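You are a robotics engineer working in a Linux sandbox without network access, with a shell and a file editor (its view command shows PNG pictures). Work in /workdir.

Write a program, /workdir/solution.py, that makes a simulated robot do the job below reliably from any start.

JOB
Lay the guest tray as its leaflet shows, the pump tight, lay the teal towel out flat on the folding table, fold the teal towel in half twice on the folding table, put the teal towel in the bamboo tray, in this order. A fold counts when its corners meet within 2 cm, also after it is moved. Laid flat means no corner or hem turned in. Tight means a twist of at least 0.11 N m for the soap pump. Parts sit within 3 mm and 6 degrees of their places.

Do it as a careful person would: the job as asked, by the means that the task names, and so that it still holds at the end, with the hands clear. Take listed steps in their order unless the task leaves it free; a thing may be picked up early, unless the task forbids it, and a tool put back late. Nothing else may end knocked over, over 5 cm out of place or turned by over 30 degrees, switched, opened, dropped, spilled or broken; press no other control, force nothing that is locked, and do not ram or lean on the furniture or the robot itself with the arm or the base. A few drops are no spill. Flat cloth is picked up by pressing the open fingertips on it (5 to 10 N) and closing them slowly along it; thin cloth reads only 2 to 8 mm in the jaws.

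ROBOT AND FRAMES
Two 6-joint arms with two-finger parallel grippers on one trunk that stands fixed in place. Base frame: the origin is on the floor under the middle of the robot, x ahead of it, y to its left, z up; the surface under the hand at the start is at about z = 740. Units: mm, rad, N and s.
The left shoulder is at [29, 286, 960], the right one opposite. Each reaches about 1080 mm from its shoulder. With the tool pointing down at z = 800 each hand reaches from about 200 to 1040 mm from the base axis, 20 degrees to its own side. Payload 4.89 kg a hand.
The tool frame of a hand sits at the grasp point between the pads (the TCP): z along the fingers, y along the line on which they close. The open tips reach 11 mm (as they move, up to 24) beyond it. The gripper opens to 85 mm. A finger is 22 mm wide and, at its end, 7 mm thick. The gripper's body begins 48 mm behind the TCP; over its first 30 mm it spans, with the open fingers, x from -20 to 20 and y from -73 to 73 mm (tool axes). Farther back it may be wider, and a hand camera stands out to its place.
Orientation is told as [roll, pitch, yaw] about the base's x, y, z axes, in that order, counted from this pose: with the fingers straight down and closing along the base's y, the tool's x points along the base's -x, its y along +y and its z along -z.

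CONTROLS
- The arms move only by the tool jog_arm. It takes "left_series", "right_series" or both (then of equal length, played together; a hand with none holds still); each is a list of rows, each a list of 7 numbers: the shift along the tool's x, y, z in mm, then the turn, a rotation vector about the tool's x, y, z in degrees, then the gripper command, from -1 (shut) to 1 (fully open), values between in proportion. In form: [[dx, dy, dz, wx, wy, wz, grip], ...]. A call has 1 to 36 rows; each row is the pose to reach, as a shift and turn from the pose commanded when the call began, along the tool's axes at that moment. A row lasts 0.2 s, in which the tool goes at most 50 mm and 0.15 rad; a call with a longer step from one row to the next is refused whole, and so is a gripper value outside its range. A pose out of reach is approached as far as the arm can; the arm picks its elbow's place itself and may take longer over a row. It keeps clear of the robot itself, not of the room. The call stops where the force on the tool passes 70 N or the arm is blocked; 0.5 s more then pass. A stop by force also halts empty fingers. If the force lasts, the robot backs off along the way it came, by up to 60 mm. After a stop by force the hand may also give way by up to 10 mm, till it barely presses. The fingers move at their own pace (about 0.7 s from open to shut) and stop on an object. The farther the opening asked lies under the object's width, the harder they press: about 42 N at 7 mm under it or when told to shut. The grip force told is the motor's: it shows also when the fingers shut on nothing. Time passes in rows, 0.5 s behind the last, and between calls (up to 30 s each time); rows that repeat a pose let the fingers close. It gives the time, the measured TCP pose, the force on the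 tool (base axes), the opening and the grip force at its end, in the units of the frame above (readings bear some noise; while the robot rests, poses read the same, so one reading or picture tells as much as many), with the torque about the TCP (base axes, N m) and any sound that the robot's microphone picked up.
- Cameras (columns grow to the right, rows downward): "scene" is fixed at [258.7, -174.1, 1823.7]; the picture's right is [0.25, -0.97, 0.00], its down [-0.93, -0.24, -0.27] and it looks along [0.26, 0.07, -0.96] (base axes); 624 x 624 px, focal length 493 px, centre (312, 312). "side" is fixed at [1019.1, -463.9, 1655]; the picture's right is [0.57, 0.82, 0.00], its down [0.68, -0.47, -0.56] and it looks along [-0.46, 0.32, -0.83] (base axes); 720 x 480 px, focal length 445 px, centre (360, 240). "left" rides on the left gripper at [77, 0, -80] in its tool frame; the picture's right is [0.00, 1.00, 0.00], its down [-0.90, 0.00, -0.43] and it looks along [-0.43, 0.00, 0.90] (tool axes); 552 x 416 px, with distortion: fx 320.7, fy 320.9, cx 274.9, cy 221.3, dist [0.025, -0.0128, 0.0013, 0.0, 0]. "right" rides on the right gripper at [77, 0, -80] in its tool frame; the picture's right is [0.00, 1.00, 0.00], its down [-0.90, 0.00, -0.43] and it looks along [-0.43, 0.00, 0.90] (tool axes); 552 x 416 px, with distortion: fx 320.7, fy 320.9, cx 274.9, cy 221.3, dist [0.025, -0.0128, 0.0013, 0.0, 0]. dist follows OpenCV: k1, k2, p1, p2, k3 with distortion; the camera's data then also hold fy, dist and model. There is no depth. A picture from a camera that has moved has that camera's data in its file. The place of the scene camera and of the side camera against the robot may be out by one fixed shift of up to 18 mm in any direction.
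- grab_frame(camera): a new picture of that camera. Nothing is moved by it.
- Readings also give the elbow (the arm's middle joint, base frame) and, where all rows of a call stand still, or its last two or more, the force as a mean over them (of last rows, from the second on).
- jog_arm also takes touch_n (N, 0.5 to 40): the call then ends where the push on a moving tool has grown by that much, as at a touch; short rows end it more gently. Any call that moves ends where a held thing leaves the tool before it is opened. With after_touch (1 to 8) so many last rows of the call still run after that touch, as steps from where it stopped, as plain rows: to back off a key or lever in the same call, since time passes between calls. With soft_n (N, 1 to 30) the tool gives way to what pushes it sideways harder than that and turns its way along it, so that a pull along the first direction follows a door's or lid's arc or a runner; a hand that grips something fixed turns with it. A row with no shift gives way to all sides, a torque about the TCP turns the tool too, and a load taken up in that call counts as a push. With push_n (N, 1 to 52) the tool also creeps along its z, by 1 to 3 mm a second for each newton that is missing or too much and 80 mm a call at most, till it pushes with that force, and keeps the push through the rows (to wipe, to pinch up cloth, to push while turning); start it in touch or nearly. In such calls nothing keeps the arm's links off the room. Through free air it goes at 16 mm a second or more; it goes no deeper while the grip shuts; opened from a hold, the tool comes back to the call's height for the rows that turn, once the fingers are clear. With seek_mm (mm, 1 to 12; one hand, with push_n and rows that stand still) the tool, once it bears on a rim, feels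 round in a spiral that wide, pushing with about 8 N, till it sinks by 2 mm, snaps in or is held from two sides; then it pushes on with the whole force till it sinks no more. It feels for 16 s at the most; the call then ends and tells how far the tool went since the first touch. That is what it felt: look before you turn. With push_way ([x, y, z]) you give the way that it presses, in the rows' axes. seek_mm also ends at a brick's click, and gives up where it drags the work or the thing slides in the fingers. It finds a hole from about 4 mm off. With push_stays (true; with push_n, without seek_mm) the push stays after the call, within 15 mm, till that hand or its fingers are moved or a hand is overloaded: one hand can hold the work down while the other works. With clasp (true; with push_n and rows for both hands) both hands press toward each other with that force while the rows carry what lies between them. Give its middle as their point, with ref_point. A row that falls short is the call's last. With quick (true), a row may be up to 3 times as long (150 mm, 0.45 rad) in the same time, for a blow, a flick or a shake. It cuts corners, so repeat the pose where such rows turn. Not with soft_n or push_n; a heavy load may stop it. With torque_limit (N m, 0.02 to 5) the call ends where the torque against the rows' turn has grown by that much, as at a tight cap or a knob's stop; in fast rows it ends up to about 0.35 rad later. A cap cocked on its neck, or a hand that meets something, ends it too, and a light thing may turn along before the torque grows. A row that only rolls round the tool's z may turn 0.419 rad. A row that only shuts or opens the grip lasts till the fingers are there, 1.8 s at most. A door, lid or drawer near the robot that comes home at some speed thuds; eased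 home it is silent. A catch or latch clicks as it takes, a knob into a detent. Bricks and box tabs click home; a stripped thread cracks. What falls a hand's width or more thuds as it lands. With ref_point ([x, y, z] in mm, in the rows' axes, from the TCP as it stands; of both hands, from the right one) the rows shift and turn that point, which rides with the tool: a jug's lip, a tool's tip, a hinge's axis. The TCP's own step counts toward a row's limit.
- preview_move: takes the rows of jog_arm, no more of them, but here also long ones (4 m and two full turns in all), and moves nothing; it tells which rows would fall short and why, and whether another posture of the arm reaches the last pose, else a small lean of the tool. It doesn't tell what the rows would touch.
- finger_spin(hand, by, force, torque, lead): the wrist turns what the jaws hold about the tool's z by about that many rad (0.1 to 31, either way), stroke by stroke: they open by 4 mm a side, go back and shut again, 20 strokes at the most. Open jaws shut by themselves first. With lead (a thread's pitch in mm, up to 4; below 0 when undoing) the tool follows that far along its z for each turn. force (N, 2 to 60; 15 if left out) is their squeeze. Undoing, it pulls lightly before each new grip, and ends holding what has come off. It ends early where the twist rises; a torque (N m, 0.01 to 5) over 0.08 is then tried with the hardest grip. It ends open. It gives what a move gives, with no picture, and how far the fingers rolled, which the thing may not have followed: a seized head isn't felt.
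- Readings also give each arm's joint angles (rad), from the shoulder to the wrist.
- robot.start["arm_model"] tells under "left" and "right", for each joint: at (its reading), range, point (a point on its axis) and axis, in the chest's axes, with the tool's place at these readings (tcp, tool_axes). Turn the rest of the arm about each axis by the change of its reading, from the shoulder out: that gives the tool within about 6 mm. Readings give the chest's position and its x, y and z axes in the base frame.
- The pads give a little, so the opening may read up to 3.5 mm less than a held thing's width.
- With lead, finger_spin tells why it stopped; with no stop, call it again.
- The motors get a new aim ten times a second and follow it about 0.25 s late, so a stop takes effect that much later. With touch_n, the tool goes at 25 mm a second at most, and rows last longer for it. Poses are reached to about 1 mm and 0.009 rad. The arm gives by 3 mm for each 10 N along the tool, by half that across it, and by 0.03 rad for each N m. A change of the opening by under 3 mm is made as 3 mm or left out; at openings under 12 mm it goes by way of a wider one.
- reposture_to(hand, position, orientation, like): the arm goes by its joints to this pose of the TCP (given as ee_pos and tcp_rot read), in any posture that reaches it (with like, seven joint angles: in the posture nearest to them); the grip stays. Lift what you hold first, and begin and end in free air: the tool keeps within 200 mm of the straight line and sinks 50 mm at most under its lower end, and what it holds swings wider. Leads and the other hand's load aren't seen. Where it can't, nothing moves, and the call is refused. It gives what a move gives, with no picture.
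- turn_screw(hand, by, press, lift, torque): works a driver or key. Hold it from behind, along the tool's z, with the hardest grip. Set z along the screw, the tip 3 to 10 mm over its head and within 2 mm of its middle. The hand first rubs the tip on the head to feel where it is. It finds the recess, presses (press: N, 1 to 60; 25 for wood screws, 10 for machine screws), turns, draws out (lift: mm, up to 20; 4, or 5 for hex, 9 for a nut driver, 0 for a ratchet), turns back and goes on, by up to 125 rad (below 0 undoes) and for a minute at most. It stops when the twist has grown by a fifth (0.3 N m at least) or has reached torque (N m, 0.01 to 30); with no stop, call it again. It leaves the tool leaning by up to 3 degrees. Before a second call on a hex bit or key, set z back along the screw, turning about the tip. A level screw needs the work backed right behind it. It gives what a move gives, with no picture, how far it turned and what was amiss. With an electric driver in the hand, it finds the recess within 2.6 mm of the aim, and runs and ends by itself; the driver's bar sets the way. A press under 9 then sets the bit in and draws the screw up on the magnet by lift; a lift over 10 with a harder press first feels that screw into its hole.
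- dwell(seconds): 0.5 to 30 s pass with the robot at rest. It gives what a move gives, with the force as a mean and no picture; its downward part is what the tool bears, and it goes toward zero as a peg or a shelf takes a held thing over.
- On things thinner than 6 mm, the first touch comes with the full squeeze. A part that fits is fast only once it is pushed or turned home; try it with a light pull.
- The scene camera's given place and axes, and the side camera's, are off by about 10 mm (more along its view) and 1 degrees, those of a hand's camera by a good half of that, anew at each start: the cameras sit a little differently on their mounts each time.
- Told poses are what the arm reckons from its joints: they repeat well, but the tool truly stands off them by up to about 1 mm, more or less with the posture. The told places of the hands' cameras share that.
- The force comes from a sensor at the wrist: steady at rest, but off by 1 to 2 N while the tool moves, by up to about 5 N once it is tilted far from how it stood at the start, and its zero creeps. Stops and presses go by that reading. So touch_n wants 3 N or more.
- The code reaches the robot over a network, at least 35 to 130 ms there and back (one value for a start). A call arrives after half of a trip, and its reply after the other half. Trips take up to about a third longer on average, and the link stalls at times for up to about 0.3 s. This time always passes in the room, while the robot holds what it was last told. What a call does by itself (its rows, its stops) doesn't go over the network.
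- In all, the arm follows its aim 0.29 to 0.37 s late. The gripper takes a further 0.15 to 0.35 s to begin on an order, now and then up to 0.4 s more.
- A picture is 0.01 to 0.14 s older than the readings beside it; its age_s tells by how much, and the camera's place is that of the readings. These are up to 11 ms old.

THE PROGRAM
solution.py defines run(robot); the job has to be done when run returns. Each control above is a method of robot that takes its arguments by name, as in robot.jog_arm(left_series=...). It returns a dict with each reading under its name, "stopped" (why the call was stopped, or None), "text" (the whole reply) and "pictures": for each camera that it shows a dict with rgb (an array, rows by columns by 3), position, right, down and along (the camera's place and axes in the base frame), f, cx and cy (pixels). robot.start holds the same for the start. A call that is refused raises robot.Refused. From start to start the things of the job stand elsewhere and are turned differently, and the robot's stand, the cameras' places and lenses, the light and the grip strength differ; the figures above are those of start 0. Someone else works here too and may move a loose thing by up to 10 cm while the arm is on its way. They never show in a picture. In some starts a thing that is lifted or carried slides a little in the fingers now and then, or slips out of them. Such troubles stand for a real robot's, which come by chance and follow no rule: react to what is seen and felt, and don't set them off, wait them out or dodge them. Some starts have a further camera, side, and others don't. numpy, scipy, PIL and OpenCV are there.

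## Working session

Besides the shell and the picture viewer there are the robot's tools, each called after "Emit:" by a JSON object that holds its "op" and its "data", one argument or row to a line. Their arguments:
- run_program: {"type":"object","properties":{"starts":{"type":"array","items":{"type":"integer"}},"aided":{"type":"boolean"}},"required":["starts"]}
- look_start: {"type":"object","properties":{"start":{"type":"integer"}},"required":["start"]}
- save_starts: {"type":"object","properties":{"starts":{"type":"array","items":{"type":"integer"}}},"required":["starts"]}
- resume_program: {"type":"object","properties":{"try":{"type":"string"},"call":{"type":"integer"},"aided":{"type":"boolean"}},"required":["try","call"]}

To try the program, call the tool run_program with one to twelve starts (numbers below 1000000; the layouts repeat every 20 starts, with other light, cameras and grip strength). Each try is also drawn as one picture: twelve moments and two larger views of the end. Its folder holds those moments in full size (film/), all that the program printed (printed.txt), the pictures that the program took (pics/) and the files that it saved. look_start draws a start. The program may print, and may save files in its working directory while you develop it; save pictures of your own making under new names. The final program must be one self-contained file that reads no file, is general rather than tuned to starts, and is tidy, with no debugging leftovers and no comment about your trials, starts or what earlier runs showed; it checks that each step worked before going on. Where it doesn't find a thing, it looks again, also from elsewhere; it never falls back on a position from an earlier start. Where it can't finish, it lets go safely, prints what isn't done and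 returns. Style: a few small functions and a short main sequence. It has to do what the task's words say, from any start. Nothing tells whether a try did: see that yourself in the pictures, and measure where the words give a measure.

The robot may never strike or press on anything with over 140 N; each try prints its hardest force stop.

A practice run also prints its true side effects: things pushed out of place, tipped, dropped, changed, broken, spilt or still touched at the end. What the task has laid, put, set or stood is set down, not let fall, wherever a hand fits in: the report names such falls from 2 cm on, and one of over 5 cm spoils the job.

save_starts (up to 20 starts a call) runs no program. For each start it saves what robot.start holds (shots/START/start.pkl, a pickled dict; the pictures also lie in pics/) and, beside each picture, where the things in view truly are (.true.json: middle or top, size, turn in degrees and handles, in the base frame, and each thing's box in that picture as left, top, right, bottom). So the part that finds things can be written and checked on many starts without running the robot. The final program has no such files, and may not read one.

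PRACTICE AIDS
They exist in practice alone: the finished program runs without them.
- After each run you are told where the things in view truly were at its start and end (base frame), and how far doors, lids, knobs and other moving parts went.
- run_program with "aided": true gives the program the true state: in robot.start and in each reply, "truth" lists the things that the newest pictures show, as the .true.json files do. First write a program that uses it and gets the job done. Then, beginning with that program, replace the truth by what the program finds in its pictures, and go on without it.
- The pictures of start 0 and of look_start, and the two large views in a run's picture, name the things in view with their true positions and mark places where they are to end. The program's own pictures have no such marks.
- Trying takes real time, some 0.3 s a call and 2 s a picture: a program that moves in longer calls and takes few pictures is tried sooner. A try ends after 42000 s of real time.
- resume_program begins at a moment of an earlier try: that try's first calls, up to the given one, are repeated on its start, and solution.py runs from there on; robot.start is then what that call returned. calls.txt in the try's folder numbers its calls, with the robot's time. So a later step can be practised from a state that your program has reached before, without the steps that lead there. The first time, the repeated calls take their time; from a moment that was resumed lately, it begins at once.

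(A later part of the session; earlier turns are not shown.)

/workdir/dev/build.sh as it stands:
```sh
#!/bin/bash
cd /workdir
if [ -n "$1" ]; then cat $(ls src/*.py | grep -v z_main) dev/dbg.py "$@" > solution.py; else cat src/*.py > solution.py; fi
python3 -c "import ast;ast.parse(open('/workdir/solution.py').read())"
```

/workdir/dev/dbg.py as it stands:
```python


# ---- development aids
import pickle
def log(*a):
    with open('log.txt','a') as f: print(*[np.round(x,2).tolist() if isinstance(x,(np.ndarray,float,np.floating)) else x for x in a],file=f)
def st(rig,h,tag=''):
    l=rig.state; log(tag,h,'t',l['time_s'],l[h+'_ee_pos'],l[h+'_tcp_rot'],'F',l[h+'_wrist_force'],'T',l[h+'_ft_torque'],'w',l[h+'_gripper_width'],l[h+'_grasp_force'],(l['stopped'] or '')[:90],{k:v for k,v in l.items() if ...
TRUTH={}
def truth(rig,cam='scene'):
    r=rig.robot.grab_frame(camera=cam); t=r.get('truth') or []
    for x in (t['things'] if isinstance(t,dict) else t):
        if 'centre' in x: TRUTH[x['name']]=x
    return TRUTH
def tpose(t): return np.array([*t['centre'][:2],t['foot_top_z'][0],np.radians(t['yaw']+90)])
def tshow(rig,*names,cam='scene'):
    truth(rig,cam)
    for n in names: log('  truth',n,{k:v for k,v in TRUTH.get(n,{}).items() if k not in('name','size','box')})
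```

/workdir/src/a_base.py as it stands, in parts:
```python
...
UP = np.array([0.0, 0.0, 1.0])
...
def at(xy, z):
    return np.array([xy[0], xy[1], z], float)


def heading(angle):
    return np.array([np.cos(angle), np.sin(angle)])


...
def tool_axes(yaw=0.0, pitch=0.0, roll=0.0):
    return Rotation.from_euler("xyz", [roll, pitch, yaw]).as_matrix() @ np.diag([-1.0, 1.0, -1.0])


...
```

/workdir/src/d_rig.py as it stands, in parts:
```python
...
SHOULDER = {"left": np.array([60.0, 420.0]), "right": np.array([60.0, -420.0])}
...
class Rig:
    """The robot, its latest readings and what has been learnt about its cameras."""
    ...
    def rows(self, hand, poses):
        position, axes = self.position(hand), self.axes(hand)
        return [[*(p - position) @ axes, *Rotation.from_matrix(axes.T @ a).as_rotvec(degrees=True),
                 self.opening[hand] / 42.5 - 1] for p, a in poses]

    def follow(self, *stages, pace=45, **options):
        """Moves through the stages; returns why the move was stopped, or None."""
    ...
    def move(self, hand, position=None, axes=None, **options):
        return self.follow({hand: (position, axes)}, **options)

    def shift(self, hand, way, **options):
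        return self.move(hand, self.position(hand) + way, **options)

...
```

View /workdir/start0/pics/000_scene.png

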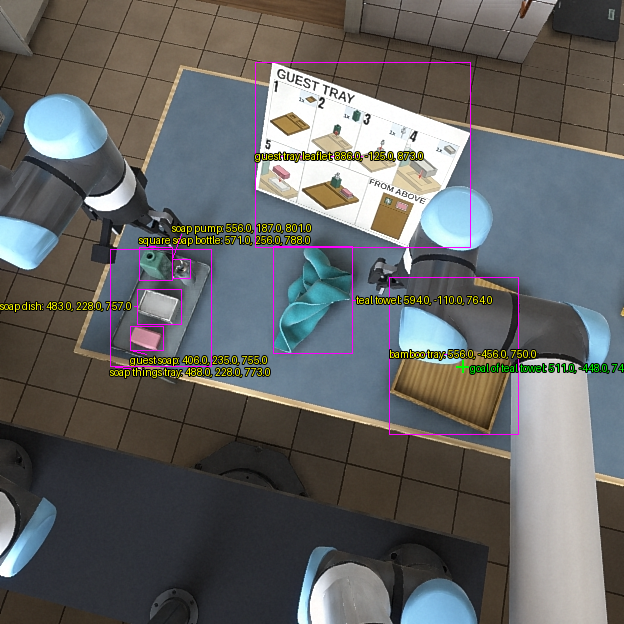

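```bash
cd /workdir; cat dev/truth_table.py; python3 dev/truth_table.py; cat dev/lib1.py; cat dev/montage.py; ls shots; cat shots/1/*.true.json | head -c 3500
```

```text
import json,pickle,numpy as np
for s in range(20):
    d=pickle.load(open(f'shots/{s}/start.pkl','rb'))
    t=json.load(open(f'shots/{s}/pics/000_scene.true.json'))
    print('==',s,list(d['pictures']),d['left_ee_pos'],d['right_ee_pos'],d['chest position'],d['pictures']['scene']['position'],d['pictures']['scene']['f'])
    for th in t['things']:
        th=dict(th); th.pop('box',None); n=th.pop('name'); th.pop('tilt',None); th.pop('corners',None)
        print('  ',n,' '.join(f'{k}={v}' for k,v in th.items()).replace('.0',''))
== 0 ['scene', 'right', 'left', 'side'] [532.8, 173.4, 1074.4] [544.2, -278.9, 1040.4] [-0.1, -0.0, 959.9] [ 258.7 -174.1 1823.7] 493.0
   bamboo tray centre=[556, -456, 750] size=[226, 324, 20] yaw=-100 foot_top_z=[740, 760]
   square soap bottle centre=[571, 256, 788] size=[44, 44, 88] yaw=-95 foot_top_z=[744, 832]
   soap dish centre=[483, 228, 757] size=[80, 54, 27] yaw=-95 foot_top_z=[744, 771]
   guest soap centre=[406, 235, 755] size=[64, 38, 22] yaw=-95 foot_top_z=[744, 766]
   soap pump centre=[556, 187, 801] size=[30, 47, 94] yaw=-95 foot_top_z=[754, 848]
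   teal towel centre=[594, -110, 764] top_z=813 own_corners=[[611, -95, 743], [705, -64, 754], [593, -188, 782], [456, -43, 743]] lies_open=0.24
   folding table top=[740, -330, 740] size=[1420, 780] yaw=-90
   bamboo tray top=[511, -448, 745] size=[214, 220] yaw=-100
   soap things tray centre=[488, 228, 773] size=[150, 250, 66] yaw=-95 foot_top_z=[740, 806]
   guest tray leaflet centre=[886, -125, 873] size=[420, 193, 265] yaw=-100 foot_top_z=[740, 1005]
== 1 ['scene', 'right', 'left', 'side'] [620.1, 429.3, 1057.3] [541.1, -147.3, 1106.2] [0.0, 0.1, 959.9] [ 456.4   78.6 1857. ] 582.2
   bamboo tray centre=[641, -248, 750] size=[226, 324, 20] yaw=-90 foot_top_z=[740, 760]
   square soap bottle centre=[674, 443, 788] size=[44, 44, 88] yaw=-90 foot_top_z=[744, 832]
   soap dish centre=[589, 408, 757] size=[80, 54, 27] yaw=-90 foot_top_z=[744, 771]
   guest soap centre=[512, 407, 755] size=[64, 38, 22] yaw=-90 foot_top_z=[744, 766]
   soap pump centre=[465, 342, 769] size=[30, 47, 94] yaw=43 foot_top_z=[738, 799]
   teal towel centre=[681, 30, 764] top_z=811 own_corners=[[700, 43, 743], [793, 69, 751], [671, -39, 763], [541, 83, 743]] lies_open=0.23
   folding table top=[840, -180, 740] size=[1420, 780] yaw=-90
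   bamboo tray top=[595, -248, 745] size=[214, 220] yaw=-90
   soap things tray centre=[594, 408, 773] size=[150, 250, 66] yaw=-90 foot_top_z=[740, 806]
== 2 ['scene', 'right', 'left', 'side'] [586.6, 398.4, 1057.9] [548.0, -117.6, 1119.7] [0.0, 0.1, 960.1] [ 324.1   10.7 1814.7] 525.5
   bamboo tray centre=[547, -249, 750] size=[226, 324, 20] yaw=-95 foot_top_z=[740, 760]
   square soap bottle centre=[566, 396, 788] size=[44, 44, 88] yaw=-83 foot_top_z=[744, 832]
   soap dish centre=[485, 351, 757] size=[80, 54, 27] yaw=-83 foot_top_z=[744, 771]
   guest soap centre=[409, 342, 755] size=[64, 38, 22] yaw=-83 foot_top_z=[744, 766]
   soap pump centre=[565, 325, 801] size=[30, 47, 94] yaw=-83 foot_top_z=[754, 848]
   teal towel centre=[536, 60, 761] top_z=796 own_corners=[[554, 64, 743], [656, 67, 754], [503, 94, 779], [408, 151, 743]] lies_open=0.24
   folding table top=[740, -230, 740] size=[1420, 780] yaw=-90
   bamboo tray top=[501, -245, 745] size=[214, 220] yaw=-95
   soap things tray centre=[490, 351, 773] size=[150, 250, 66] yaw=-83 foot_top_z=[740, 806]
== 3 ['scene', 'right', 'left', 'side'] [673.0, 197.2, 1013.5] [606.7, -404.2, 1065.5] [0.0, -0.1, 960.2] [ 311.5 -327.3 1840.2] 475.7
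   bamboo tray centre=[552, -538, 750] size=[226, 324, 20] yaw=-103 foot_top_z=[740, 760]
   square soap bottle centre=[579, 249, 788] size=[44, 44, 88] yaw=-88 foot_top_z=[744, 832]
   soap dish centre=[495, 212, 757] size=[80, 54, 27] yaw=-88 foot_top_z=[744, 771]
   guest soap centre=[418, 209, 755] size=[64, 38, 22] yaw=-88 foot_top_z=[744, 766]
   soap pump centre=[561, 100, 751] size=[30, 47, 94] yaw=-106 foot_top_z=[728, 775]
   teal towel centre=[532, -57, 761] top_z=798 own_corners=[[549, -54, 743], [646, -55, 751], [513, -11, 774], [406, 32, 743]] lies_open=0.25
   folding table top=[740, -380, 740] size=[1420, 780] yaw=-90
   bamboo tray top=[507, -527, 745] size=[214, 220] yaw=-103
   soap things tray centre=[500, 212, 773] size=[150, 250, 66] yaw=-88 foot_top_z=[740, 806]
== 4 ['scene', 'right', 'left', 'side'] [664.1, 433.0, 1077.7] [540.7, -147.6, 1059.4] [-0.1, -0.0, 959.8] [ 740.1  -53.4 2192.1] 727.6
   bamboo tray centre=[552, -265, 750] size=[226, 324, 20] yaw=-95 foot_top_z=[740, 760]
   square soap bottle centre=[580, 321, 788] size=[44, 44, 88] yaw=-94 foot_top_z=[744, 832]
   soap dish centre=[493, 292, 757] size=[80, 54, 27] yaw=-94 foot_top_z=[744, 771]
   guest soap centre=[416, 297, 755] size=[64, 38, 22] yaw=-94 foot_top_z=[744, 766]
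   soap pump centre=[390, 370, 764] size=[30, 47, 94] yaw=-37 foot_top_z=[737, 791]
   teal towel centre=[578, 13, 764] top_z=815 own_corners=[[597, 23, 743], [695, 42, 754], [600, -65, 788], [443, 81, 743]] lies_open=0.23
   folding table top=[740, -280, 740] size=[1420, 780] yaw=-90
   bamboo tray top=[506, -261, 745] size=[214, 220] yaw=-95
   soap things tray centre=[498, 291, 773] size=[150, 250, 66] yaw=-94 foot_top_z=[740, 806]
   guest tray leaflet centre=[872, -69, 873] size=[420, 193, 265] yaw=-84 foot_top_z=[740, 1005]
== 5 ['scene', 'right', 'left', 'side'] [508.3, 236.6, 1039.0] [673.1, -363.8, 1076.6] [0.1, -0.0, 959.9] [ 256.6 -226.8 1854.4] 573.9
   bamboo tray centre=[512, -409, 750] size=[226, 324, 20] yaw=-72 foot_top_z=[740, 760]
   square soap bottle centre=[516, 247, 788] size=[44, 44, 88] yaw=-89 foot_top_z=[744, 832]
   soap dish centre=[432, 211, 757] size=[80, 54, 27] yaw=-89 foot_top_z=[744, 771]
   guest soap centre=[355, 209, 755] size=[64, 38, 22] yaw=-89 foot_top_z=[744, 766]
   soap pump centre=[440, 295, 752] size=[30, 47, 94] yaw=-165 foot_top_z=[728, 775]
   teal towel centre=[503, -156, 763] top_z=812 own_corners=[[525, -144, 743], [618, -119, 754], [506, -240, 768], [369, -94, 743]] lies_open=0.24
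   folding table top=[690, -380, 740] size=[1420, 780] yaw=-90
   bamboo tray top=[469, -423, 745] size=[214, 220] yaw=-72
   soap things tray centre=[437, 211, 773] size=[150, 250, 66] yaw=-89 foot_top_z=[740, 806]
   guest tray leaflet centre=[879, -168, 873] size=[420, 193, 265] yaw=-81 foot_top_z=[740, 1005]
== 6 ['scene', 'right', 'left', 'side'] [501.1, 318.3, 1100.2] [634.3, -135.6, 1029.3] [0.0, 0.1, 960.1] [ 145.   -78.9 1852.5] 561.4
   bamboo tray centre=[458, -281, 750] size=[226, 324, 20] yaw=-67 foot_top_z=[740, 760]
   square soap bottle centre=[471, 373, 788] size=[44, 44, 88] yaw=-90 foot_top_z=[744, 832]
   soap dish centre=[386, 338, 757] size=[80, 54, 27] yaw=-90 foot_top_z=[744, 771]
   guest soap centre=[309, 337, 755] size=[64, 38, 22] yaw=-90 foot_top_z=[744, 766]
   soap pump centre=[463, 303, 801] size=[30, 47, 94] yaw=-90 foot_top_z=[754, 848]
   teal towel centre=[455, 84, 761] top_z=796 own_corners=[[472, 89, 743], [575, 89, 754], [423, 119, 780], [326, 177, 743]] lies_open=0.24
   folding table top=[640, -230, 740] size=[1420, 780] yaw=-90
   bamboo tray top=[416, -299, 745] size=[214, 220] yaw=-67
   guest tray leaflet centre=[772, -28, 873] size=[420, 193, 265] yaw=-91 foot_top_z=[740, 1005]
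   soap things tray centre=[391, 338, 773] size=[150, 250, 66] yaw=-90 foot_top_z=[740, 806]
== 7 ['scene', 'right', 'left', 'side'] [547.0, 249.8, 1113.1] [636.4, -209.5, 1095.3] [0.0, -0.1, 960.2] [ 233.9   21.4 1780.1] 569.4
   bamboo tray centre=[614, -280, 750] size=[226, 324, 20] yaw=-68 foot_top_z=[740, 760]
   square soap bottle centre=[618, 335, 788] size=[44, 44, 88] yaw=-89 foot_top_z=[744, 832]
   soap dish centre=[534, 298, 757] size=[80, 54, 27] yaw=-89 foot_top_z=[744, 771]
   guest soap centre=[457, 296, 755] size=[64, 38, 22] yaw=-89 foot_top_z=[744, 766]
   soap pump centre=[612, 265, 801] size=[30, 47, 94] yaw=-89 foot_top_z=[754, 848]
   teal towel centre=[600, 35, 762] top_z=797 own_corners=[[620, 43, 743], [718, 52, 752], [549, 69, 784], [472, 116, 743]] lies_open=0.23
   folding table top=[790, -280, 740] size=[1420, 780] yaw=-90
   bamboo tray top=[572, -297, 745] size=[214, 220] yaw=-68
   soap things tray centre=[539, 298, 773] size=[150, 250, 66] yaw=-89 foot_top_z=[740, 806]
   guest tray leaflet centre=[958, -87, 873] size=[420, 193, 265] yaw=-84 foot_top_z=[740, 1005]
== 8 ['scene', 'right', 'left', 'side'] [518.5, 213.1, 1117.6] [503.5, -246.6, 1043.9] [-0.1, 0.0, 960.1] [ 210.   -37.1 1821.9] 576.3
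   bamboo tray centre=[500, -418, 750] size=[226, 324, 20] yaw=-87 foot_top_z=[740, 760]
   square soap bottle centre=[523, 293, 788] size=[44, 44, 88] yaw=-90 foot_top_z=[744, 832]
   soap dish centre=[439, 257, 757] size=[80, 54, 27] yaw=-90 foot_top_z=[744, 771]
   guest soap centre=[362, 257, 755] size=[64, 38, 22] yaw=-90 foot_top_z=[744, 766]
   soap pump centre=[515, 223, 801] size=[30, 47, 94] yaw=-90 foot_top_z=[754, 848]
   teal towel centre=[530, -85, 763] top_z=809 own_corners=[[549, -71, 743], [642, -44, 753], [559, -159, 787], [394, -13, 743]] lies_open=0.23
   folding table top=[690, -330, 740] size=[1420, 780] yaw=-90
   bamboo tray top=[454, -420, 745] size=[214, 220] yaw=-87
   soap things tray centre=[444, 257, 773] size=[150, 250, 66] yaw=-90 foot_top_z=[740, 806]
   guest tray leaflet centre=[855, -139, 873] size=[420, 193, 265] yaw=-99 foot_top_z=[740, 1005]
== 9 ['scene', 'right', 'left', 'side'] [600.2, 366.1, 1077.2] [566.9, -206.9, 1092.6] [0.1, -0.0, 960.1] [ 146.1   69.3 1822.2] 496.0
   bamboo tray centre=[488, -331, 750] size=[226, 324, 20] yaw=-79 foot_top_z=[740, 760]
   square soap bottle centre=[525, 402, 788] size=[44, 44, 88] yaw=-93 foot_top_z=[744, 832]
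   soap dish centre=[439, 372, 757] size=[80, 54, 27] yaw=-93 foot_top_z=[744, 771]
   guest soap centre=[362, 375, 755] size=[64, 38, 22] yaw=-93 foot_top_z=[744, 766]
   soap pump centre=[496, 294, 771] size=[30, 47, 94] yaw=-126 foot_top_z=[731, 812]
   teal towel centre=[495, 67, 762] top_z=798 own_corners=[[514, 72, 743], [614, 75, 754], [448, 101, 784], [375, 160, 743]] lies_open=0.23
   folding table top=[690, -230, 740] size=[1420, 780] yaw=-90
   bamboo tray top=[443, -339, 745] size=[214, 220] yaw=-79
   soap things tray centre=[444, 371, 773] size=[150, 250, 66] yaw=-93 foot_top_z=[740, 806]
   guest tray leaflet centre=[846, -35, 873] size=[420, 193, 265] yaw=-86 foot_top_z=[740, 1005]
== 10 ['scene', 'right', 'left', 'side'] [557.8, 318.2, 1000.3] [547.5, -118.9, 1064.9] [0.0, -0.1, 960.0] [ 789.4 -309.2 1815.2] 499.1
   bamboo tray centre=[568, -358, 750] size=[226, 324, 20] yaw=-83 foot_top_z=[740, 760]
   square soap bottle centre=[572, 416, 788] size=[44, 44, 88] yaw=-91 foot_top_z=[744, 832]
   soap dish centre=[486, 383, 757] size=[80, 54, 27] yaw=-91 foot_top_z=[744, 771]
   guest soap centre=[409, 384, 755] size=[64, 38, 22] yaw=-91 foot_top_z=[744, 766]
   soap pump centre=[358, 326, 768] size=[30, 47, 94] yaw=60 foot_top_z=[730, 805]
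   teal towel centre=[575, 21, 761] top_z=796 own_corners=[[593, 26, 743], [689, 51, 754], [540, 47, 778], [436, 93, 743]] lies_open=0.25
   folding table top=[740, -230, 740] size=[1420, 780] yaw=-90
   bamboo tray top=[522, -363, 745] size=[214, 220] yaw=-83
   soap things tray centre=[491, 382, 773] size=[150, 250, 66] yaw=-91 foot_top_z=[740, 806]
== 11 ['scene', 'right', 'left', 'side'] [625.8, 156.4, 1068.6] [672.8, -347.2, 1046.2] [-0.1, -0.0, 959.9] [ 581.  -199.7 1858.8] 598.0
   bamboo tray centre=[501, -410, 750] size=[226, 324, 20] yaw=-71 foot_top_z=[740, 760]
   square soap bottle centre=[535, 210, 788] size=[44, 44, 88] yaw=-96 foot_top_z=[744, 832]
   soap dish centre=[447, 185, 757] size=[80, 54, 27] yaw=-96 foot_top_z=[744, 771]
   guest soap centre=[370, 193, 755] size=[64, 38, 22] yaw=-96 foot_top_z=[744, 766]
   soap pump centre=[519, 142, 801] size=[30, 47, 94] yaw=-96 foot_top_z=[754, 848]
   teal towel centre=[495, -97, 761] top_z=796 own_corners=[[513, -93, 743], [615, -90, 754], [463, -63, 778], [368, -5, 743]] lies_open=0.24
   folding table top=[690, -380, 740] size=[1420, 780] yaw=-90
   bamboo tray top=[457, -425, 745] size=[214, 220] yaw=-71
   guest tray leaflet centre=[847, -173, 873] size=[420, 193, 265] yaw=-90 foot_top_z=[740, 1005]
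   soap things tray centre=[452, 184, 773] size=[150, 250, 66] yaw=-96 foot_top_z=[740, 806]
== 12 ['scene', 'right', 'left', 'side'] [623.1, 454.1, 1108.9] [550.2, -104.7, 1127.6] [-0.2, -0.0, 959.8] [ 379.9   55.5 1883.7] 539.4
   bamboo tray centre=[610, -301, 750] size=[226, 324, 20] yaw=-66 foot_top_z=[740, 760]
   square soap bottle centre=[617, 405, 788] size=[44, 44, 88] yaw=-87 foot_top_z=[744, 832]
   soap dish centre=[534, 365, 757] size=[80, 54, 27] yaw=-87 foot_top_z=[744, 771]
   guest soap centre=[457, 361, 755] size=[64, 38, 22] yaw=-87 foot_top_z=[744, 766]
   soap pump centre=[612, 335, 801] size=[30, 47, 94] yaw=-87 foot_top_z=[754, 848]
   teal towel centre=[653, 56, 761] top_z=796 own_corners=[[669, 63, 743], [767, 72, 753], [628, 90, 776], [525, 145, 743]] lies_open=0.25
   folding table top=[790, -230, 740] size=[1420, 780] yaw=-90
   bamboo tray top=[568, -320, 745] size=[214, 220] yaw=-66
   soap things tray centre=[539, 366, 773] size=[150, 250, 66] yaw=-87 foot_top_z=[740, 806]
== 13 ['scene', 'right', 'left', 'side'] [549.4, 310.8, 1135.8] [562.2, -221.6, 1060.0] [0.0, 0.1, 960.2] [ 469.9 -242.6 1835.3] 464.1
   bamboo tray centre=[632, -351, 750] size=[226, 324, 20] yaw=-93 foot_top_z=[740, 760]
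   square soap bottle centre=[685, 298, 788] size=[44, 44, 88] yaw=-89 foot_top_z=[744, 832]
   soap dish centre=[601, 261, 757] size=[80, 54, 27] yaw=-89 foot_top_z=[744, 771]
   guest soap centre=[524, 260, 755] size=[64, 38, 22] yaw=-89 foot_top_z=[744, 766]
   soap pump centre=[448, 303, 751] size=[30, 47, 94] yaw=173 foot_top_z=[727, 775]
   teal towel centre=[662, -31, 762] top_z=797 own_corners=[[682, -26, 743], [782, -23, 752], [614, 7, 788], [544, 60, 743]] lies_open=0.24
   folding table top=[840, -330, 740] size=[1420, 780] yaw=-90
   bamboo tray top=[586, -349, 745] size=[214, 220] yaw=-93
   soap things tray centre=[606, 262, 773] size=[150, 250, 66] yaw=-89 foot_top_z=[740, 806]
== 14 ['scene', 'right', 'left', 'side'] [523.0, 201.7, 1042.6] [529.5, -183.3, 1082.6] [-0.2, -0.1, 959.8] [ 858.6   86.7 1840.7] 537.0
   bamboo tray centre=[565, -374, 750] size=[226, 324, 20] yaw=-109 foot_top_z=[740, 760]
   square soap bottle centre=[586, 375, 788] size=[44, 44, 88] yaw=-89 foot_top_z=[744, 832]
   soap dish centre=[501, 339, 757] size=[80, 54, 27] yaw=-89 foot_top_z=[744, 771]
   guest soap centre=[424, 338, 755] size=[64, 38, 22] yaw=-89 foot_top_z=[744, 766]
   soap pump centre=[524, 271, 764] size=[30, 47, 94] yaw=84 foot_top_z=[738, 789]
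   teal towel centre=[568, -29, 761] top_z=797 own_corners=[[586, -24, 743], [686, -4, 754], [533, 1, 778], [428, 43, 743]] lies_open=0.24
   folding table top=[740, -280, 740] size=[1420, 780] yaw=-90
   bamboo tray top=[522, -359, 745] size=[214, 220] yaw=-109
   soap things tray centre=[506, 339, 773] size=[150, 250, 66] yaw=-89 foot_top_z=[740, 806]
== 15 ['scene', 'right', 'left', 'side'] [567.1, 444.1, 995.4] [580.8, -141.3, 1009.7] [0.1, -0.0, 960.0] [ 648.1   25.3 1881.6] 536.4
   bamboo tray centre=[566, -337, 750] size=[226, 324, 20] yaw=-76 foot_top_z=[740, 760]
   square soap bottle centre=[570, 450, 788] size=[44, 44, 88] yaw=-90 foot_top_z=[744, 832]
   soap dish centre=[484, 416, 757] size=[80, 54, 27] yaw=-90 foot_top_z=[744, 771]
   guest soap centre=[407, 416, 755] size=[64, 38, 22] yaw=-90 foot_top_z=[744, 766]
   soap pump centre=[561, 380, 801] size=[30, 47, 94] yaw=-90 foot_top_z=[754, 848]
   teal towel centre=[579, 85, 761] top_z=796 own_corners=[[599, 90, 742], [697, 114, 755], [534, 109, 779], [437, 151, 743]] lies_open=0.24
   folding table top=[740, -180, 740] size=[1420, 780] yaw=-90
   bamboo tray top=[521, -348, 745] size=[214, 220] yaw=-76
   soap things tray centre=[489, 416, 773] size=[150, 250, 66] yaw=-90 foot_top_z=[740, 806]
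   guest tray leaflet centre=[905, 4, 873] size=[420, 193, 265] yaw=-82 foot_top_z=[740, 1005]
== 16 ['scene', 'right', 'left', 'side'] [652.9, 357.0, 1030.2] [593.0, -256.8, 986.3] [-0.1, 0.1, 960.0] [ 171.5  -20.6 1836.4] 523.5
   bamboo tray centre=[517, -446, 750] size=[226, 324, 20] yaw=-74 foot_top_z=[740, 760]
   square soap bottle centre=[520, 291, 788] size=[44, 44, 88] yaw=-93 foot_top_z=[744, 832]
   soap dish centre=[434, 260, 757] size=[80, 54, 27] yaw=-93 foot_top_z=[744, 771]
   guest soap centre=[357, 263, 755] size=[64, 38, 22] yaw=-93 foot_top_z=[744, 766]
   soap pump centre=[367, 316, 770] size=[30, 47, 94] yaw=-70 foot_top_z=[732, 808]
   teal towel centre=[491, 14, 761] top_z=797 own_corners=[[510, 18, 742], [611, 30, 755], [455, 44, 780], [359, 92, 743]] lies_open=0.24
   folding table top=[690, -280, 740] size=[1420, 780] yaw=-90
   bamboo tray top=[473, -459, 745] size=[214, 220] yaw=-74
   soap things tray centre=[439, 260, 773] size=[150, 250, 66] yaw=-93 foot_top_z=[740, 806]
   guest tray leaflet centre=[871, -71, 873] size=[420, 193, 265] yaw=-89 foot_top_z=[740, 1005]
== 17 ['scene', 'right', 'left', 'side'] [638.7, 322.1, 1067.4] [544.3, -133.1, 1083.3] [-0.1, -0.1, 959.9] [ 252.5   99.4 1825.1] 524.3
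   bamboo tray centre=[515, -355, 750] size=[226, 324, 20] yaw=-99 foot_top_z=[740, 760]
   square soap bottle centre=[528, 334, 788] size=[44, 44, 88] yaw=-100 foot_top_z=[744, 832]
   soap dish centre=[438, 313, 757] size=[80, 54, 27] yaw=-100 foot_top_z=[744, 771]
   guest soap centre=[362, 326, 755] size=[64, 38, 22] yaw=-100 foot_top_z=[744, 766]
   soap pump centre=[381, 243, 768] size=[30, 47, 94] yaw=128 foot_top_z=[735, 801]
   teal towel centre=[506, -14, 765] top_z=817 own_corners=[[528, -1, 743], [625, 20, 755], [526, -94, 785], [372, 50, 743]] lies_open=0.23
   folding table top=[690, -280, 740] size=[1420, 780] yaw=-90
   bamboo tray top=[470, -348, 745] size=[214, 220] yaw=-99
   soap things tray centre=[443, 312, 773] size=[150, 250, 66] yaw=-100 foot_top_z=[740, 806]
   guest tray leaflet centre=[876, -79, 873] size=[420, 193, 265] yaw=-97 foot_top_z=[740, 1005]
== 18 ['scene', 'right', 'left', 'side'] [500.5, 322.2, 1091.5] [552.0, -95.7, 1102.1] [0.2, -0.1, 960.1] [ 896.1  352.7 2102.4] 671.2
   bamboo tray centre=[583, -227, 750] size=[226, 324, 20] yaw=-83 foot_top_z=[740, 760]
   square soap bottle centre=[628, 398, 788] size=[44, 44, 88] yaw=-88 foot_top_z=[744, 832]
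   soap dish centre=[545, 360, 757] size=[80, 54, 27] yaw=-88 foot_top_z=[744, 771]
   guest soap centre=[468, 356, 755] size=[64, 38, 22] yaw=-88 foot_top_z=[744, 766]
   soap pump centre=[623, 328, 801] size=[30, 47, 94] yaw=-88 foot_top_z=[754, 848]
   teal towel centre=[650, 4, 763] top_z=810 own_corners=[[670, 19, 743], [761, 49, 753], [674, -70, 784], [513, 77, 743]] lies_open=0.23
   folding table top=[790, -230, 740] size=[1420, 780] yaw=-90
   bamboo tray top=[537, -233, 745] size=[214, 220] yaw=-83
   soap things tray centre=[550, 360, 773] size=[150, 250, 66] yaw=-88 foot_top_z=[740, 806]
== 19 ['scene', 'right', 'left', 'side'] [579.6, 462.0, 1034.9] [557.1, -60.8, 1103.4] [0.2, 0.0, 960.0] [ 308.3  128.6 1829.8] 531.2
   bamboo tray centre=[551, -213, 750] size=[226, 324, 20] yaw=-85 foot_top_z=[740, 760]
   square soap bottle centre=[567, 448, 788] size=[44, 44, 88] yaw=-88 foot_top_z=[744, 832]
   soap dish centre=[484, 410, 757] size=[80, 54, 27] yaw=-88 foot_top_z=[744, 771]
   guest soap centre=[407, 407, 755] size=[64, 38, 22] yaw=-88 foot_top_z=[744, 766]
   soap pump centre=[542, 305, 751] size=[30, 47, 94] yaw=-101 foot_top_z=[728, 775]
   teal towel centre=[599, 98, 764] top_z=809 own_corners=[[618, 108, 743], [713, 125, 752], [582, 28, 769], [469, 178, 743]] lies_open=0.24
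   folding table top=[740, -180, 740] size=[1420, 780] yaw=-90
   bamboo tray top=[505, -217, 745] size=[214, 220] yaw=-85
   soap things tray centre=[489, 410, 773] size=[150, 250, 66] yaw=-88 foot_top_z=[740, 806]
   guest tray leaflet centre=[872, 30, 873] size=[420, 193, 265] yaw=-88 foot_top_z=[740, 1005]
import numpy as np, cv2, time, pickle
from scipy.spatial.transform import Rotation as Rot
DOWN = np.diag([-1.0, 1.0, -1.0]); H=('left','right')
def rpy(r=0,p=0,y=0): return Rot.from_euler('xyz',[r,p,y]).as_matrix()@DOWN
def yawR(y): return rpy(0,0,y)
def unit(v): v=np.array(v,float); return v/np.linalg.norm(v)
def log(*a):
    with open('log.txt','a') as f: print(*a,file=f)
def ri(a): return np.round(a).astype(int).tolist()
class Bot:
    def __init__(s,robot):
        s.r=robot; s.last=robot.start
        s.grip={h:(1.0 if s.last[h+'_gripper_width']>80 else -1.0 if s.last[h+'_grasp_force']>3 else s.last[h+'_gripper_width']/42.5-1) for h in H}
    def pose(s,h): return np.array(s.last[h+'_ee_pos'],float), rpy(*s.last[h+'_tcp_rot'])
    def path(s,pts,step=45,turn=0.14,**k):
        "pts: list of {hand:(p,R)}"
        hands=list(pts[0]); cur={h:s.pose(h) for h in hands}; seq=[]
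        for tg in pts:
            tg={h:(cur[h][0] if tg[h][0] is None else np.array(tg[h][0],float),cur[h][1] if tg[h][1] is None else tg[h][1]) for h in hands}
            w={h:Rot.from_matrix(cur[h][1].T@tg[h][1]).as_rotvec() for h in hands}
            n=int(max(max(1,np.ceil(np.linalg.norm(tg[h][0]-cur[h][0])/step),np.ceil(np.linalg.norm(w[h])/turn)) for h in hands))
            seq+=[{h:(cur[h][0]+(tg[h][0]-cur[h][0])*i/n,cur[h][1]@Rot.from_rotvec(w[h]*i/n).as_matrix()) for h in hands} for i in range(1,n+1)]
            cur=tg
        for i in range(0,len(seq),36):
            rows={}
            for h in hands:
                p0,R0=s.pose(h)
                rows[h+'_series']=[list(R0.T@(q[h][0]-p0))+list(Rot.from_matrix(R0.T@q[h][1]).as_rotvec(degrees=True))+[s.grip[h]] for q in seq[i:i+36]]
            s.last=s.r.jog_arm(**rows,**k)
            if s.last['stopped']:
                if 'touch_n' not in k: log('stopped',s.last['stopped'])
                break
        return s.last
    def move(s,h,p=None,R=None,w=None,**k):
        if w is not None: s.grip[h]=w/42.5-1
        return s.path([{h:(p,R)}],**k)
    def both(s,pl,Rl,pr,Rr,**k): return s.path([{'left':(pl,Rl),'right':(pr,Rr)}],**k)
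    def st(s,h,tag=''):
        l=s.last; log(tag,h,'t',l['time_s'],l[h+'_ee_pos'],l[h+'_tcp_rot'],'F',l[h+'_wrist_force'],'T',l[h+'_ft_torque'],'w',l[h+'_gripper_width'],l[h+'_grasp_force'],(l['stopped'] or '')[:60])
    def jog(s,h,rows,**k):
        s.last=s.r.jog_arm(**{h+'_series':rows},**k); s.grip[h]=rows[-1][6]; return s.last
    def pic(s,c):
        r=s.r.grab_frame(camera=c); s.truth=r.get('truth'); return r['pictures'][c]
    def thing(s,name,cam='scene'):
        if cam: s.pic(cam)
        t=s.truth['things'] if isinstance(s.truth,dict) else s.truth
        return next((x for x in t if x['name']==name),None)
    def towel(s,tag='',cam='scene'):
        t=s.thing('teal towel',cam)
        log(tag,t and (ri(t['own_corners']),t['top_z'],t['lies_open'])); return t and np.array(t['own_corners'])
    def pinch(s,h,xy,yaw,w=40,n=1,force=7,zup=850):
        R=yawR(yaw)
        s.move(h,[xy[0],xy[1],zup],R,w=w)
        s.move(h,[xy[0],xy[1],778],R)
        s.move(h,[xy[0],xy[1],745],R,touch_n=4); s.st(h,'touch')
        g=s.grip[h]
        s.jog(h,[[0,0,0,0,0,0,g]]*2+[[0,0,0,0,0,0,g+(-1-g)*k/n] for k in range(1,n+1)],push_n=force); s.st(h,'pinched')
        s.move(h,s.pose(h)[0]+[0,0,12]); s.st(h,'lifted')
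        s.jog(h,[[0,0,0,0,0,0,-1]]); s.st(h,'again')
def look_R(d,roll_hint=(0,0,1)):
    d=unit(d); u=np.array(roll_hint,float); u=unit(u-d*(u@d))
    a=unit([-0.43,0,0.903]); up=np.array([a[2],0,-a[0]])
    return np.c_[d,u,np.cross(d,u)]@np.c_[a,up,np.cross(a,up)].T
def cam_pose(c,target,hint=(-1,0,0)):
    R=look_R(np.array(target,float)-c,hint); return np.array(c,float)-R@[77,0,-80],R
def jaw_yaw(d,near=0):
    "yaw that closes along d"
    y=np.arctan2(d[1],d[0])-np.pi/2
    return (y-near+np.pi/2)%np.pi-np.pi/2+near
def pinch2(b,pts,yaws,w=45,force=7,scoop=None):
    hs=list(pts)
    for h in hs: b.grip[h]=w/42.5-1
    b.path([{h:([*pts[h],840],yawR(yaws[h])) for h in hs},{h:([*pts[h],790],None) for h in hs}])
    for h in hs:
        b.move(h,[*pts[h],745],touch_n=4); b.st(h,'touch')
        g=b.grip[h]
        b.jog(h,[[0,0,0,0,0,0,g]]*2+[[0,0,0,0,0,0,-1]],push_n=force); b.st(h,'pinched')
def top(b,x,y,z=1130,h='right'):
    b.grip[h]=1; b.move(h,*cam_pose([x,y,z],[x,y,740])); return b.towel('look',h)
import sys,cv2,numpy as np
def montage(ims,cols,size=None):
    if size: ims=[cv2.resize(i,size,interpolation=cv2.INTER_AREA) for i in ims]
    h=max(i.shape[0] for i in ims); w=max(i.shape[1] for i in ims)
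    rows=(len(ims)+cols-1)//cols
    out=np.zeros((rows*h,cols*w,3),np.uint8)
    for k,i in enumerate(ims):
        out[k//cols*h:k//cols*h+i.shape[0],k%cols*w:k%cols*w+i.shape[1]]=i
    return out
if __name__=='__main__':
    out,cols,scale=sys.argv[1],int(sys.argv[2]),float(sys.argv[3])
    ims=[]
    for f in sys.argv[4:]:
        i=cv2.imread(f); i=cv2.resize(i,None,fx=scale,fy=scale,interpolation=cv2.INTER_AREA if scale<1 else cv2.INTER_CUBIC)
        cv2.putText(i,'/'.join(f.split('/')[-3:]),(3,12),0,0.4,(0,255,255),1); ims.append(i)
    cv2.imwrite(out,montage(ims,cols))
0
1
10
11
12
13
14
15
16
17
18
19
2
3
4
5
6
7
8
9cat: 'shots/1/*.true.json': No such file or directory
```

```bash
cd /workdir; cat > dev/e2.py <<'E'
def run(robot):
    rig=Rig(robot); h='right'
    log(robot.start['arm_model']['right'])
    rig.follow({'left':([450,600,1150],tool_axes()),'right':([610,-280,1050],tool_axes(0,0))})
    for z in (770,830,900,950,1000,1050,1100,1200,1270):
        out=[]
        for yaw,pitch in ((0,0),(1.57,0),(0,0.2),(1.57,0.2),(0,-0.3)):
            for az in (0.5,1.0):
                lo,hi=700,1100
                for _ in range(6):
                    m=(lo+hi)/2
                    r=robot.preview_move(right_series=rig.rows(h,[(at(SHOULDER[h]+m*heading(az),z),tool_axes(yaw,pitch))]))
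                    ok='short' not in r['text'].split('\n')[0] or 'no row' in r['text'].lower()
                    if z==770 and yaw==0 and pitch==0 and az==0.5: log(m,{k:v for k,v in r.items() if k!='pictures'})
                    if ok: lo=m
                    else: hi=m
                out.append(int(lo))
        log(z,out)
    for y in (1.5,3.0,-1.5):
        rig.move(h,None,tool_axes(y)); log(y,rig.state['right_joint angles'],rig.state['right_tcp_rot'])
    rig.move(h,[700,350,1000],tool_axes(0)); log(rig.state['text'])
    rig.move(h,[500,-150,1000],tool_axes(0)); rig.move(h,[380,-250,800]); rig.move(h,[380,-250,700],touch_n=4); log(rig.state['text'])
    rig.shift(h,UP*100)
E
dev/build.sh dev/e2.py; grep -h -o "w [0-9.]* [0-9.]* [a-z].*" runs/01*/log.txt | cut -d' ' -f4- | sort | uniq -c
```

```text
     13 stopped in row 1 (right hand): the force on the tool changed by as much as was asked; the  
      4 stopped in row 2 (right hand): the force on the tool changed by as much as was asked; the  
      1 stopped in row 3 (right hand): it sank and bears again, or is held from two sides; the com 
      5 stopped in row 3 (right hand): the held thing left the tool; the commanded pose is now the 
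      2 stopped in row 5 (right hand): the torque grew by the amount asked; the commanded pose is  
```

Emit:
{"op": "run_program", "data": {
  "starts": [0],
  "aided": true
}}

```text
start 0: the program ran to its end; ended at 77 s after 550 calls; force stops 0; side effects: none; picture: runs/012_start0/film.png
truly, at the start (base frame, mm): bamboo tray middle [556.0, -456.0, 750.0], turned -100.0 degrees; square soap bottle middle [571.0, 256.0, 788.0], turned -95.0 degrees; soap dish middle [483.0, 228.0, 757.0], turned -95.0 degrees; guest soap middle [406.0, 235.0, 755.0], turned -95.0 degrees; soap pump middle [556.0, 187.0, 801.0], turned -95.0 degrees; teal towel middle [594.0, -110.0, 764.0], its own corners [[611.0, -95.0, 743.0], [705.0, -64.0, 754.0], [593.0, -188.0, 782.0], [456.0, -43.0, 743.0]], 24% lying open; folding table top [740.0, -330.0, 740.0], turned -90.0 degrees; bamboo tray top [511.0, -448.0, 745.0], turned -100.0 degrees; soap things tray middle [488.0, 228.0, 773.0], turned -95.0 degrees; guest tray leaflet middle [886.0, -125.0, 873.0], turned -100.0 degrees
truly, at the end (base frame, mm): bamboo tray middle [556.0, -456.0, 750.0], turned -100.0 degrees; square soap bottle middle [571.0, 256.0, 788.0], turned -95.0 degrees; soap dish middle [483.0, 228.0, 757.0], turned -95.0 degrees; guest soap middle [406.0, 235.0, 755.0], turned -95.0 degrees; soap pump middle [556.0, 187.0, 801.0], turned -95.0 degrees; teal towel middle [594.0, -110.0, 764.0], its own corners [[611.0, -95.0, 743.0], [705.0, -64.0, 754.0], [593.0, -188.0, 782.0], [456.0, -43.0, 743.0]], 24% lying open; folding table top [740.0, -330.0, 740.0], turned -90.0 degrees; bamboo tray top [511.0, -448.0, 745.0], turned -100.0 degrees
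```

```bash
cd /workdir; cut -c1-1100 runs/012_start0/log.txt
```

```text
{'at': [0.01466, 0.01833, 0.0, 1.81671, 1.83504, 1.57097, 0.01518], 'range': [[-2.96706, 2.96706], [-1.65806, 1.95477], [0.0, 0.0], [0.03491, 2.86234], [-1.15192, 4.76475], [-2.96706, 2.96706], [-3.05433, 3.05433]], 'point': [[60.0, -420.0, 0.0], [58.0, -282.0, 0.0], [58.0, -282.0, 0.0], [67.7, -412.9, 424.9], [446.1, -407.3, 322.5], [444.2, -280.3, 322.5], [544.2, -278.9, 222.5]], 'axis': [[0.0, 0.0, 1.0], [-0.0147, 0.9999, 0.0], [0.0, 0.0, 0.0], [-0.0147, 0.9999, 0.0], [0.0147, -0.9999, 0.0], [-0.9999, -0.0147, 0.0001], [-0.0001, -0.0003, -1.0]], 'slides': [False, False, False, False, False, False, False], 'tcp': [544.2, -278.9, 80.5], 'tool_axes': [[-1.0, 0.0004, 0.0001], [0.0004, 1.0, -0.0003], [-0.0001, -0.0003, -1.0]]}
900.0 {'stopped': None, 'text': 'every row is in reach', 'every row is in reach': '', 'truth': [{'name': 'bamboo tray', 'centre': [556.0, -456.0, 750.0], 'size': [226.0, 324.0, 20.0], 'yaw': -100.0, 'tilt': 0, 'foot_top_z': [740.0, 760.0]}, {'name': 'square soap bottle', 'centre': [571.0, 256.0, 788.0], 'size': [44.0, 44.0, 88.0], 'yaw': -95.0, 'tilt': 0, 'foot_top_z': [744.0, 832.0]}, {'name': 'soap dish', 'centre': [483.0, 228.0, 757.0], 'size': [80.0, 54.0, 27.0], 'yaw': -95.0, 'tilt': 0, 'foot_top_z': [744.0, 771.0]}, {'name': 'guest soap', 'centre': [406.0, 235.0, 755.0], 'size': [64.0, 38.0, 22.0], 'yaw': -95.0, 'tilt': 0, 'foot_top_z': [744.0, 766.0]}, {'name': 'soap pump', 'centre': [556.0, 187.0, 801.0], 'size': [30.0, 47.0, 94.0], 'yaw': -95.0, 'tilt': 0, 'foot_top_z': [754.0, 848.0]}, {'name': 'teal towel', 'centre': [594.0, -110.0, 764.0], 'corners': [[705.0, -64.0, 754.0], [456.0, -43.0, 743.0], [451.0, -85.0, 755.0], [652.0, -179.0, 773.0]], 'top_z': 813.0, 'own_corners':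 [[611.0, -95.0, 743.0], [705.0, -64.0, 754.0], [593.0, -188.0, 782.0], [456.0, -43.0, 743.0]], 'lie
1000.0 {'stopped': None, 'text': 'right hand would fall short: row 1 (row 1: joint 3 at its end (1 is at the shoulder); short by 96.0 mm and 0.0 rad; no clear posture reaches the last pose from here)', 'right hand would fall short': 'row 1 (row 1: joint 3 at its end (1 is at the shoulder); short by 96.0 mm and 0.0 rad; no clear posture reaches the last pose from here)', 'truth': [{'name': 'bamboo tray', 'centre': [556.0, -456.0, 750.0], 'size': [226.0, 324.0, 20.0], 'yaw': -100.0, 'tilt': 0, 'foot_top_z': [740.0, 760.0]}, {'name': 'square soap bottle', 'centre': [571.0, 256.0, 788.0], 'size': [44.0, 44.0, 88.0], 'yaw': -95.0, 'tilt': 0, 'foot_top_z': [744.0, 832.0]}, {'name': 'soap dish', 'centre': [483.0, 228.0, 757.0], 'size': [80.0, 54.0, 27.0], 'yaw': -95.0, 'tilt': 0, 'foot_top_z': [744.0, 771.0]}, {'name': 'guest soap', 'centre': [406.0, 235.0, 755.0], 'size': [64.0, 38.0, 22.0], 'yaw': -95.0, 'tilt': 0, 'foot_top_z': [744.0, 766.0]}, {'name': 'soap pump', 'centre': [556.0, 187.0, 801.0], 'size': [30.0, 47.0, 94.0], 'yaw': -95.0, 'tilt': 0, 'foot_top_z': [754.0, 848.0]}, {'name
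950.0 {'stopped': None, 'text': 'right hand would fall short: row 1 (row 1: joint 3 at its end (1 is at the shoulder); short by 31.0 mm and 0.0 rad; no clear posture reaches the last pose from here; it does with the tool turned by [0.367, -0.367, 0.0] rad about the base axes)', 'right hand would fall short': 'row 1 (row 1: joint 3 at its end (1 is at the shoulder); short by 31.0 mm and 0.0 rad; no clear posture reaches the last pose from here; it does with the tool turned by [0.367, -0.367, 0.0] rad about the base axes)', 'truth': [{'name': 'bamboo tray', 'centre': [556.0, -456.0, 750.0], 'size': [226.0, 324.0, 20.0], 'yaw': -100.0, 'tilt': 0, 'foot_top_z': [740.0, 760.0]}, {'name': 'square soap bottle', 'centre': [571.0, 256.0, 788.0], 'size': [44.0, 44.0, 88.0], 'yaw': -95.0, 'tilt': 0, 'foot_top_z': [744.0, 832.0]}, {'name': 'soap dish', 'centre': [483.0, 228.0, 757.0], 'size': [80.0, 54.0, 27.0], 'yaw': -95.0, 'tilt': 0, 'foot_top_z': [744.0, 771.0]}, {'name': 'guest soap', 'centre': [406.0, 235.0, 755.0], 'size': [64.0, 38.0, 22.0], 'yaw': -95.0, 'tilt': 0, 'foot_top_z': [744.0,
925.0 {'stopped': None, 'text': 'every row is in reach', 'every row is in reach': '', 'truth': [{'name': 'bamboo tray', 'centre': [556.0, -456.0, 750.0], 'size': [226.0, 324.0, 20.0], 'yaw': -100.0, 'tilt': 0, 'foot_top_z': [740.0, 760.0]}, {'name': 'square soap bottle', 'centre': [571.0, 256.0, 788.0], 'size': [44.0, 44.0, 88.0], 'yaw': -95.0, 'tilt': 0, 'foot_top_z': [744.0, 832.0]}, {'name': 'soap dish', 'centre': [483.0, 228.0, 757.0], 'size': [80.0, 54.0, 27.0], 'yaw': -95.0, 'tilt': 0, 'foot_top_z': [744.0, 771.0]}, {'name': 'guest soap', 'centre': [406.0, 235.0, 755.0], 'size': [64.0, 38.0, 22.0], 'yaw': -95.0, 'tilt': 0, 'foot_top_z': [744.0, 766.0]}, {'name': 'soap pump', 'centre':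 [556.0, 187.0, 801.0], 'size': [30.0, 47.0, 94.0], 'yaw': -95.0, 'tilt': 0, 'foot_top_z': [754.0, 848.0]}, {'name': 'teal towel', 'centre': [594.0, -110.0, 764.0], 'corners': [[705.0, -64.0, 754.0], [456.0, -43.0, 743.0], [451.0, -85.0, 755.0], [652.0, -179.0, 773.0]], 'top_z': 813.0, 'own_corners': [[611.0, -95.0, 743.0], [705.0, -64.0, 754.0], [593.0, -188.0, 782.0], [456.0, -43.0, 743.0]], 'lie
937.5 {'stopped': None, 'text': 'right hand would fall short: row 1 (row 1: joint 3 at its end (1 is at the shoulder); short by 14.0 mm and 0.0 rad; no clear posture reaches the last pose from here; it does with the tool turned by [0.367, -0.367, 0.0] rad about the base axes)', 'right hand would fall short': 'row 1 (row 1: joint 3 at its end (1 is at the shoulder); short by 14.0 mm and 0.0 rad; no clear posture reaches the last pose from here; it does with the tool turned by [0.367, -0.367, 0.0] rad about the base axes)', 'truth': [{'name': 'bamboo tray', 'centre': [556.0, -456.0, 750.0], 'size': [226.0, 324.0, 20.0], 'yaw': -100.0, 'tilt': 0, 'foot_top_z': [740.0, 760.0]}, {'name': 'square soap bottle', 'centre': [571.0, 256.0, 788.0], 'size': [44.0, 44.0, 88.0], 'yaw': -95.0, 'tilt': 0, 'foot_top_z': [744.0, 832.0]}, {'name': 'soap dish', 'centre': [483.0, 228.0, 757.0], 'size': [80.0, 54.0, 27.0], 'yaw': -95.0, 'tilt': 0, 'foot_top_z': [744.0, 771.0]}, {'name': 'guest soap', 'centre': [406.0, 235.0, 755.0], 'size': [64.0, 38.0, 22.0], 'yaw': -95.0, 'tilt': 0, 'foot_top_z': [744.0,
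931.25 {'stopped': None, 'text': 'right hand would fall short: row 1 (row 1: joint 3 at its end (1 is at the shoulder); short by 7.0 mm and 0.0 rad; no clear posture reaches the last pose from here; it does with the tool turned by [0.367, -0.367, 0.0] rad about the base axes)', 'right hand would fall short': 'row 1 (row 1: joint 3 at its end (1 is at the shoulder); short by 7.0 mm and 0.0 rad; no clear posture reaches the last pose from here; it does with the tool turned by [0.367, -0.367, 0.0] rad about the base axes)', 'truth': [{'name': 'bamboo tray', 'centre': [556.0, -456.0, 750.0], 'size': [226.0, 324.0, 20.0], 'yaw': -100.0, 'tilt': 0, 'foot_top_z': [740.0, 760.0]}, {'name': 'square soap bottle', 'centre': [571.0, 256.0, 788.0], 'size': [44.0, 44.0, 88.0], 'yaw': -95.0, 'tilt': 0, 'foot_top_z': [744.0, 832.0]}, {'name': 'soap dish', 'centre': [483.0, 228.0, 757.0], 'size': [80.0, 54.0, 27.0], 'yaw': -95.0, 'tilt': 0, 'foot_top_z': [744.0, 771.0]}, {'name': 'guest soap', 'centre': [406.0, 235.0, 755.0], 'size': [64.0, 38.0, 22.0], 'yaw': -95.0, 'tilt': 0, 'foot_top_z': [744.0, 
770 [925, 925, 925, 925, 881, 900, 900, 881, 987, 962]
830 [918, 918, 918, 918, 875, 893, 893, 875, 981, 956]
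900 [906, 906, 906, 906, 862, 881, 881, 862, 975, 950]
950 [893, 893, 893, 893, 843, 862, 868, 850, 962, 937]
1000 [881, 881, 881, 881, 831, 850, 856, 831, 950, 925]
1050 [856, 856, 856, 856, 806, 825, 831, 812, 931, 906]
1100 [837, 837, 837, 837, 781, 800, 806, 787, 912, 887]
1200 [775, 775, 775, 775, 718, 737, 750, 725, 856, 831]
1270 [718, 718, 718, 718, 700, 700, 700, 700, 806, 781]
1.5 [0.01, 0.164, 0.0, 1.63, 1.792, 1.571, -1.492] [0.002, 0.0, 1.502]
3.0 [0.012, 0.162, 0.0, 1.632, 1.798, 1.574, -2.985] [0.004, 0.004, 2.997]
-1.5 [0.01, 0.161, 0.0, 1.637, 1.805, 1.569, 1.51] [0.007, 0.002, -1.499]
time_s: 67.5
left_ee_pos: [450.1, 600.3, 1150.0]
left_tcp_rot: [0.0, 0.0, 0.0]
left_wrist_force: [-0.3, 0.4, 0.0]
left_ft_torque: [-0.05, -0.03, -0.02]
left_gripper_width: 85.1
left_grasp_force: 0.0
left_joint angles: [-0.75, -0.197, 0.0, 1.73, 1.532, 1.571, -0.75]
left_elbow: [4.1, 357.9, 1377.0]
right_ee_pos: [677.8, 198.4, 1011.8]
right_tcp_rot: [0.005, 0.0, -0.36]
right_wrist_force: [-0.2, -0.3, 0.6]
right_ft_torque: [0.03, -0.03, 0.0]
right_gripper_width: 85.1
right_grasp_force: 0.0
right_joint angles: [0.632, 1.173, 0.0, 0.065, 1.243, 1.569, 0.991]
right_elbow: [371.9, -182.9, 1124.9]
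right hand out of reach, approached as far as the arm can: row 12 (row 12: joint 3 at its end (1 is at the shoulder); short by 26.0 mm and 0.052 rad)
right joints allow a turn about the tool's z of: [1.92, -4.014]
chest position: [-0.1, 0.1, 959.9]
chest axes: [[1.0, 0.0001, 0.0], [-0.0001, 1.0, -0.0001], [0.0, 0.0001, 1.0]]
time_s: 76.0
left_ee_pos: [450.3, 600.4, 1150.1]
left_tcp_rot: [0.0, 0.0, 0.0]
left_wrist_force: [-0.5, 0.4, -0.1]
left_ft_torque: [-0.06, -0.08, -0.01]
left_gripper_width: 85.1
left_grasp_force: 0.0
left_joint angles: [-0.75, -0.197, 0.0, 1.73, 1.532, 1.571, -0.75]
left_elbow: [4.1, 357.9, 1377.0]
right_ee_pos: [380.7, -249.2, 750.9]
right_tcp_rot: [0.0, 0.002, 0.002]
right_wrist_force: [0.1, -0.1, 1.9]
right_ft_torque: [0.02, -0.02, 0.02]
right_gripper_width: 85.1
right_grasp_force: 0.1
right_joint angles: [0.112, 0.29, 0.0, 2.55, 2.84, 1.571, 0.11]
right_elbow: [180.2, -400.2, 1366.9]
right joints allow a turn about the tool's z of: [2.793, -3.142]
chest position: [-0.0, -0.0, 959.9]
chest axes: [[1.0, 0.0, -0.0001], [0.0, 1.0, 0.0], [0.0001, 0.0, 1.0]]
stopped in row 2 (right hand): the force on the tool changed by as much as was asked; the commanded pose now lies on the row's line, as far along as the tool got
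```

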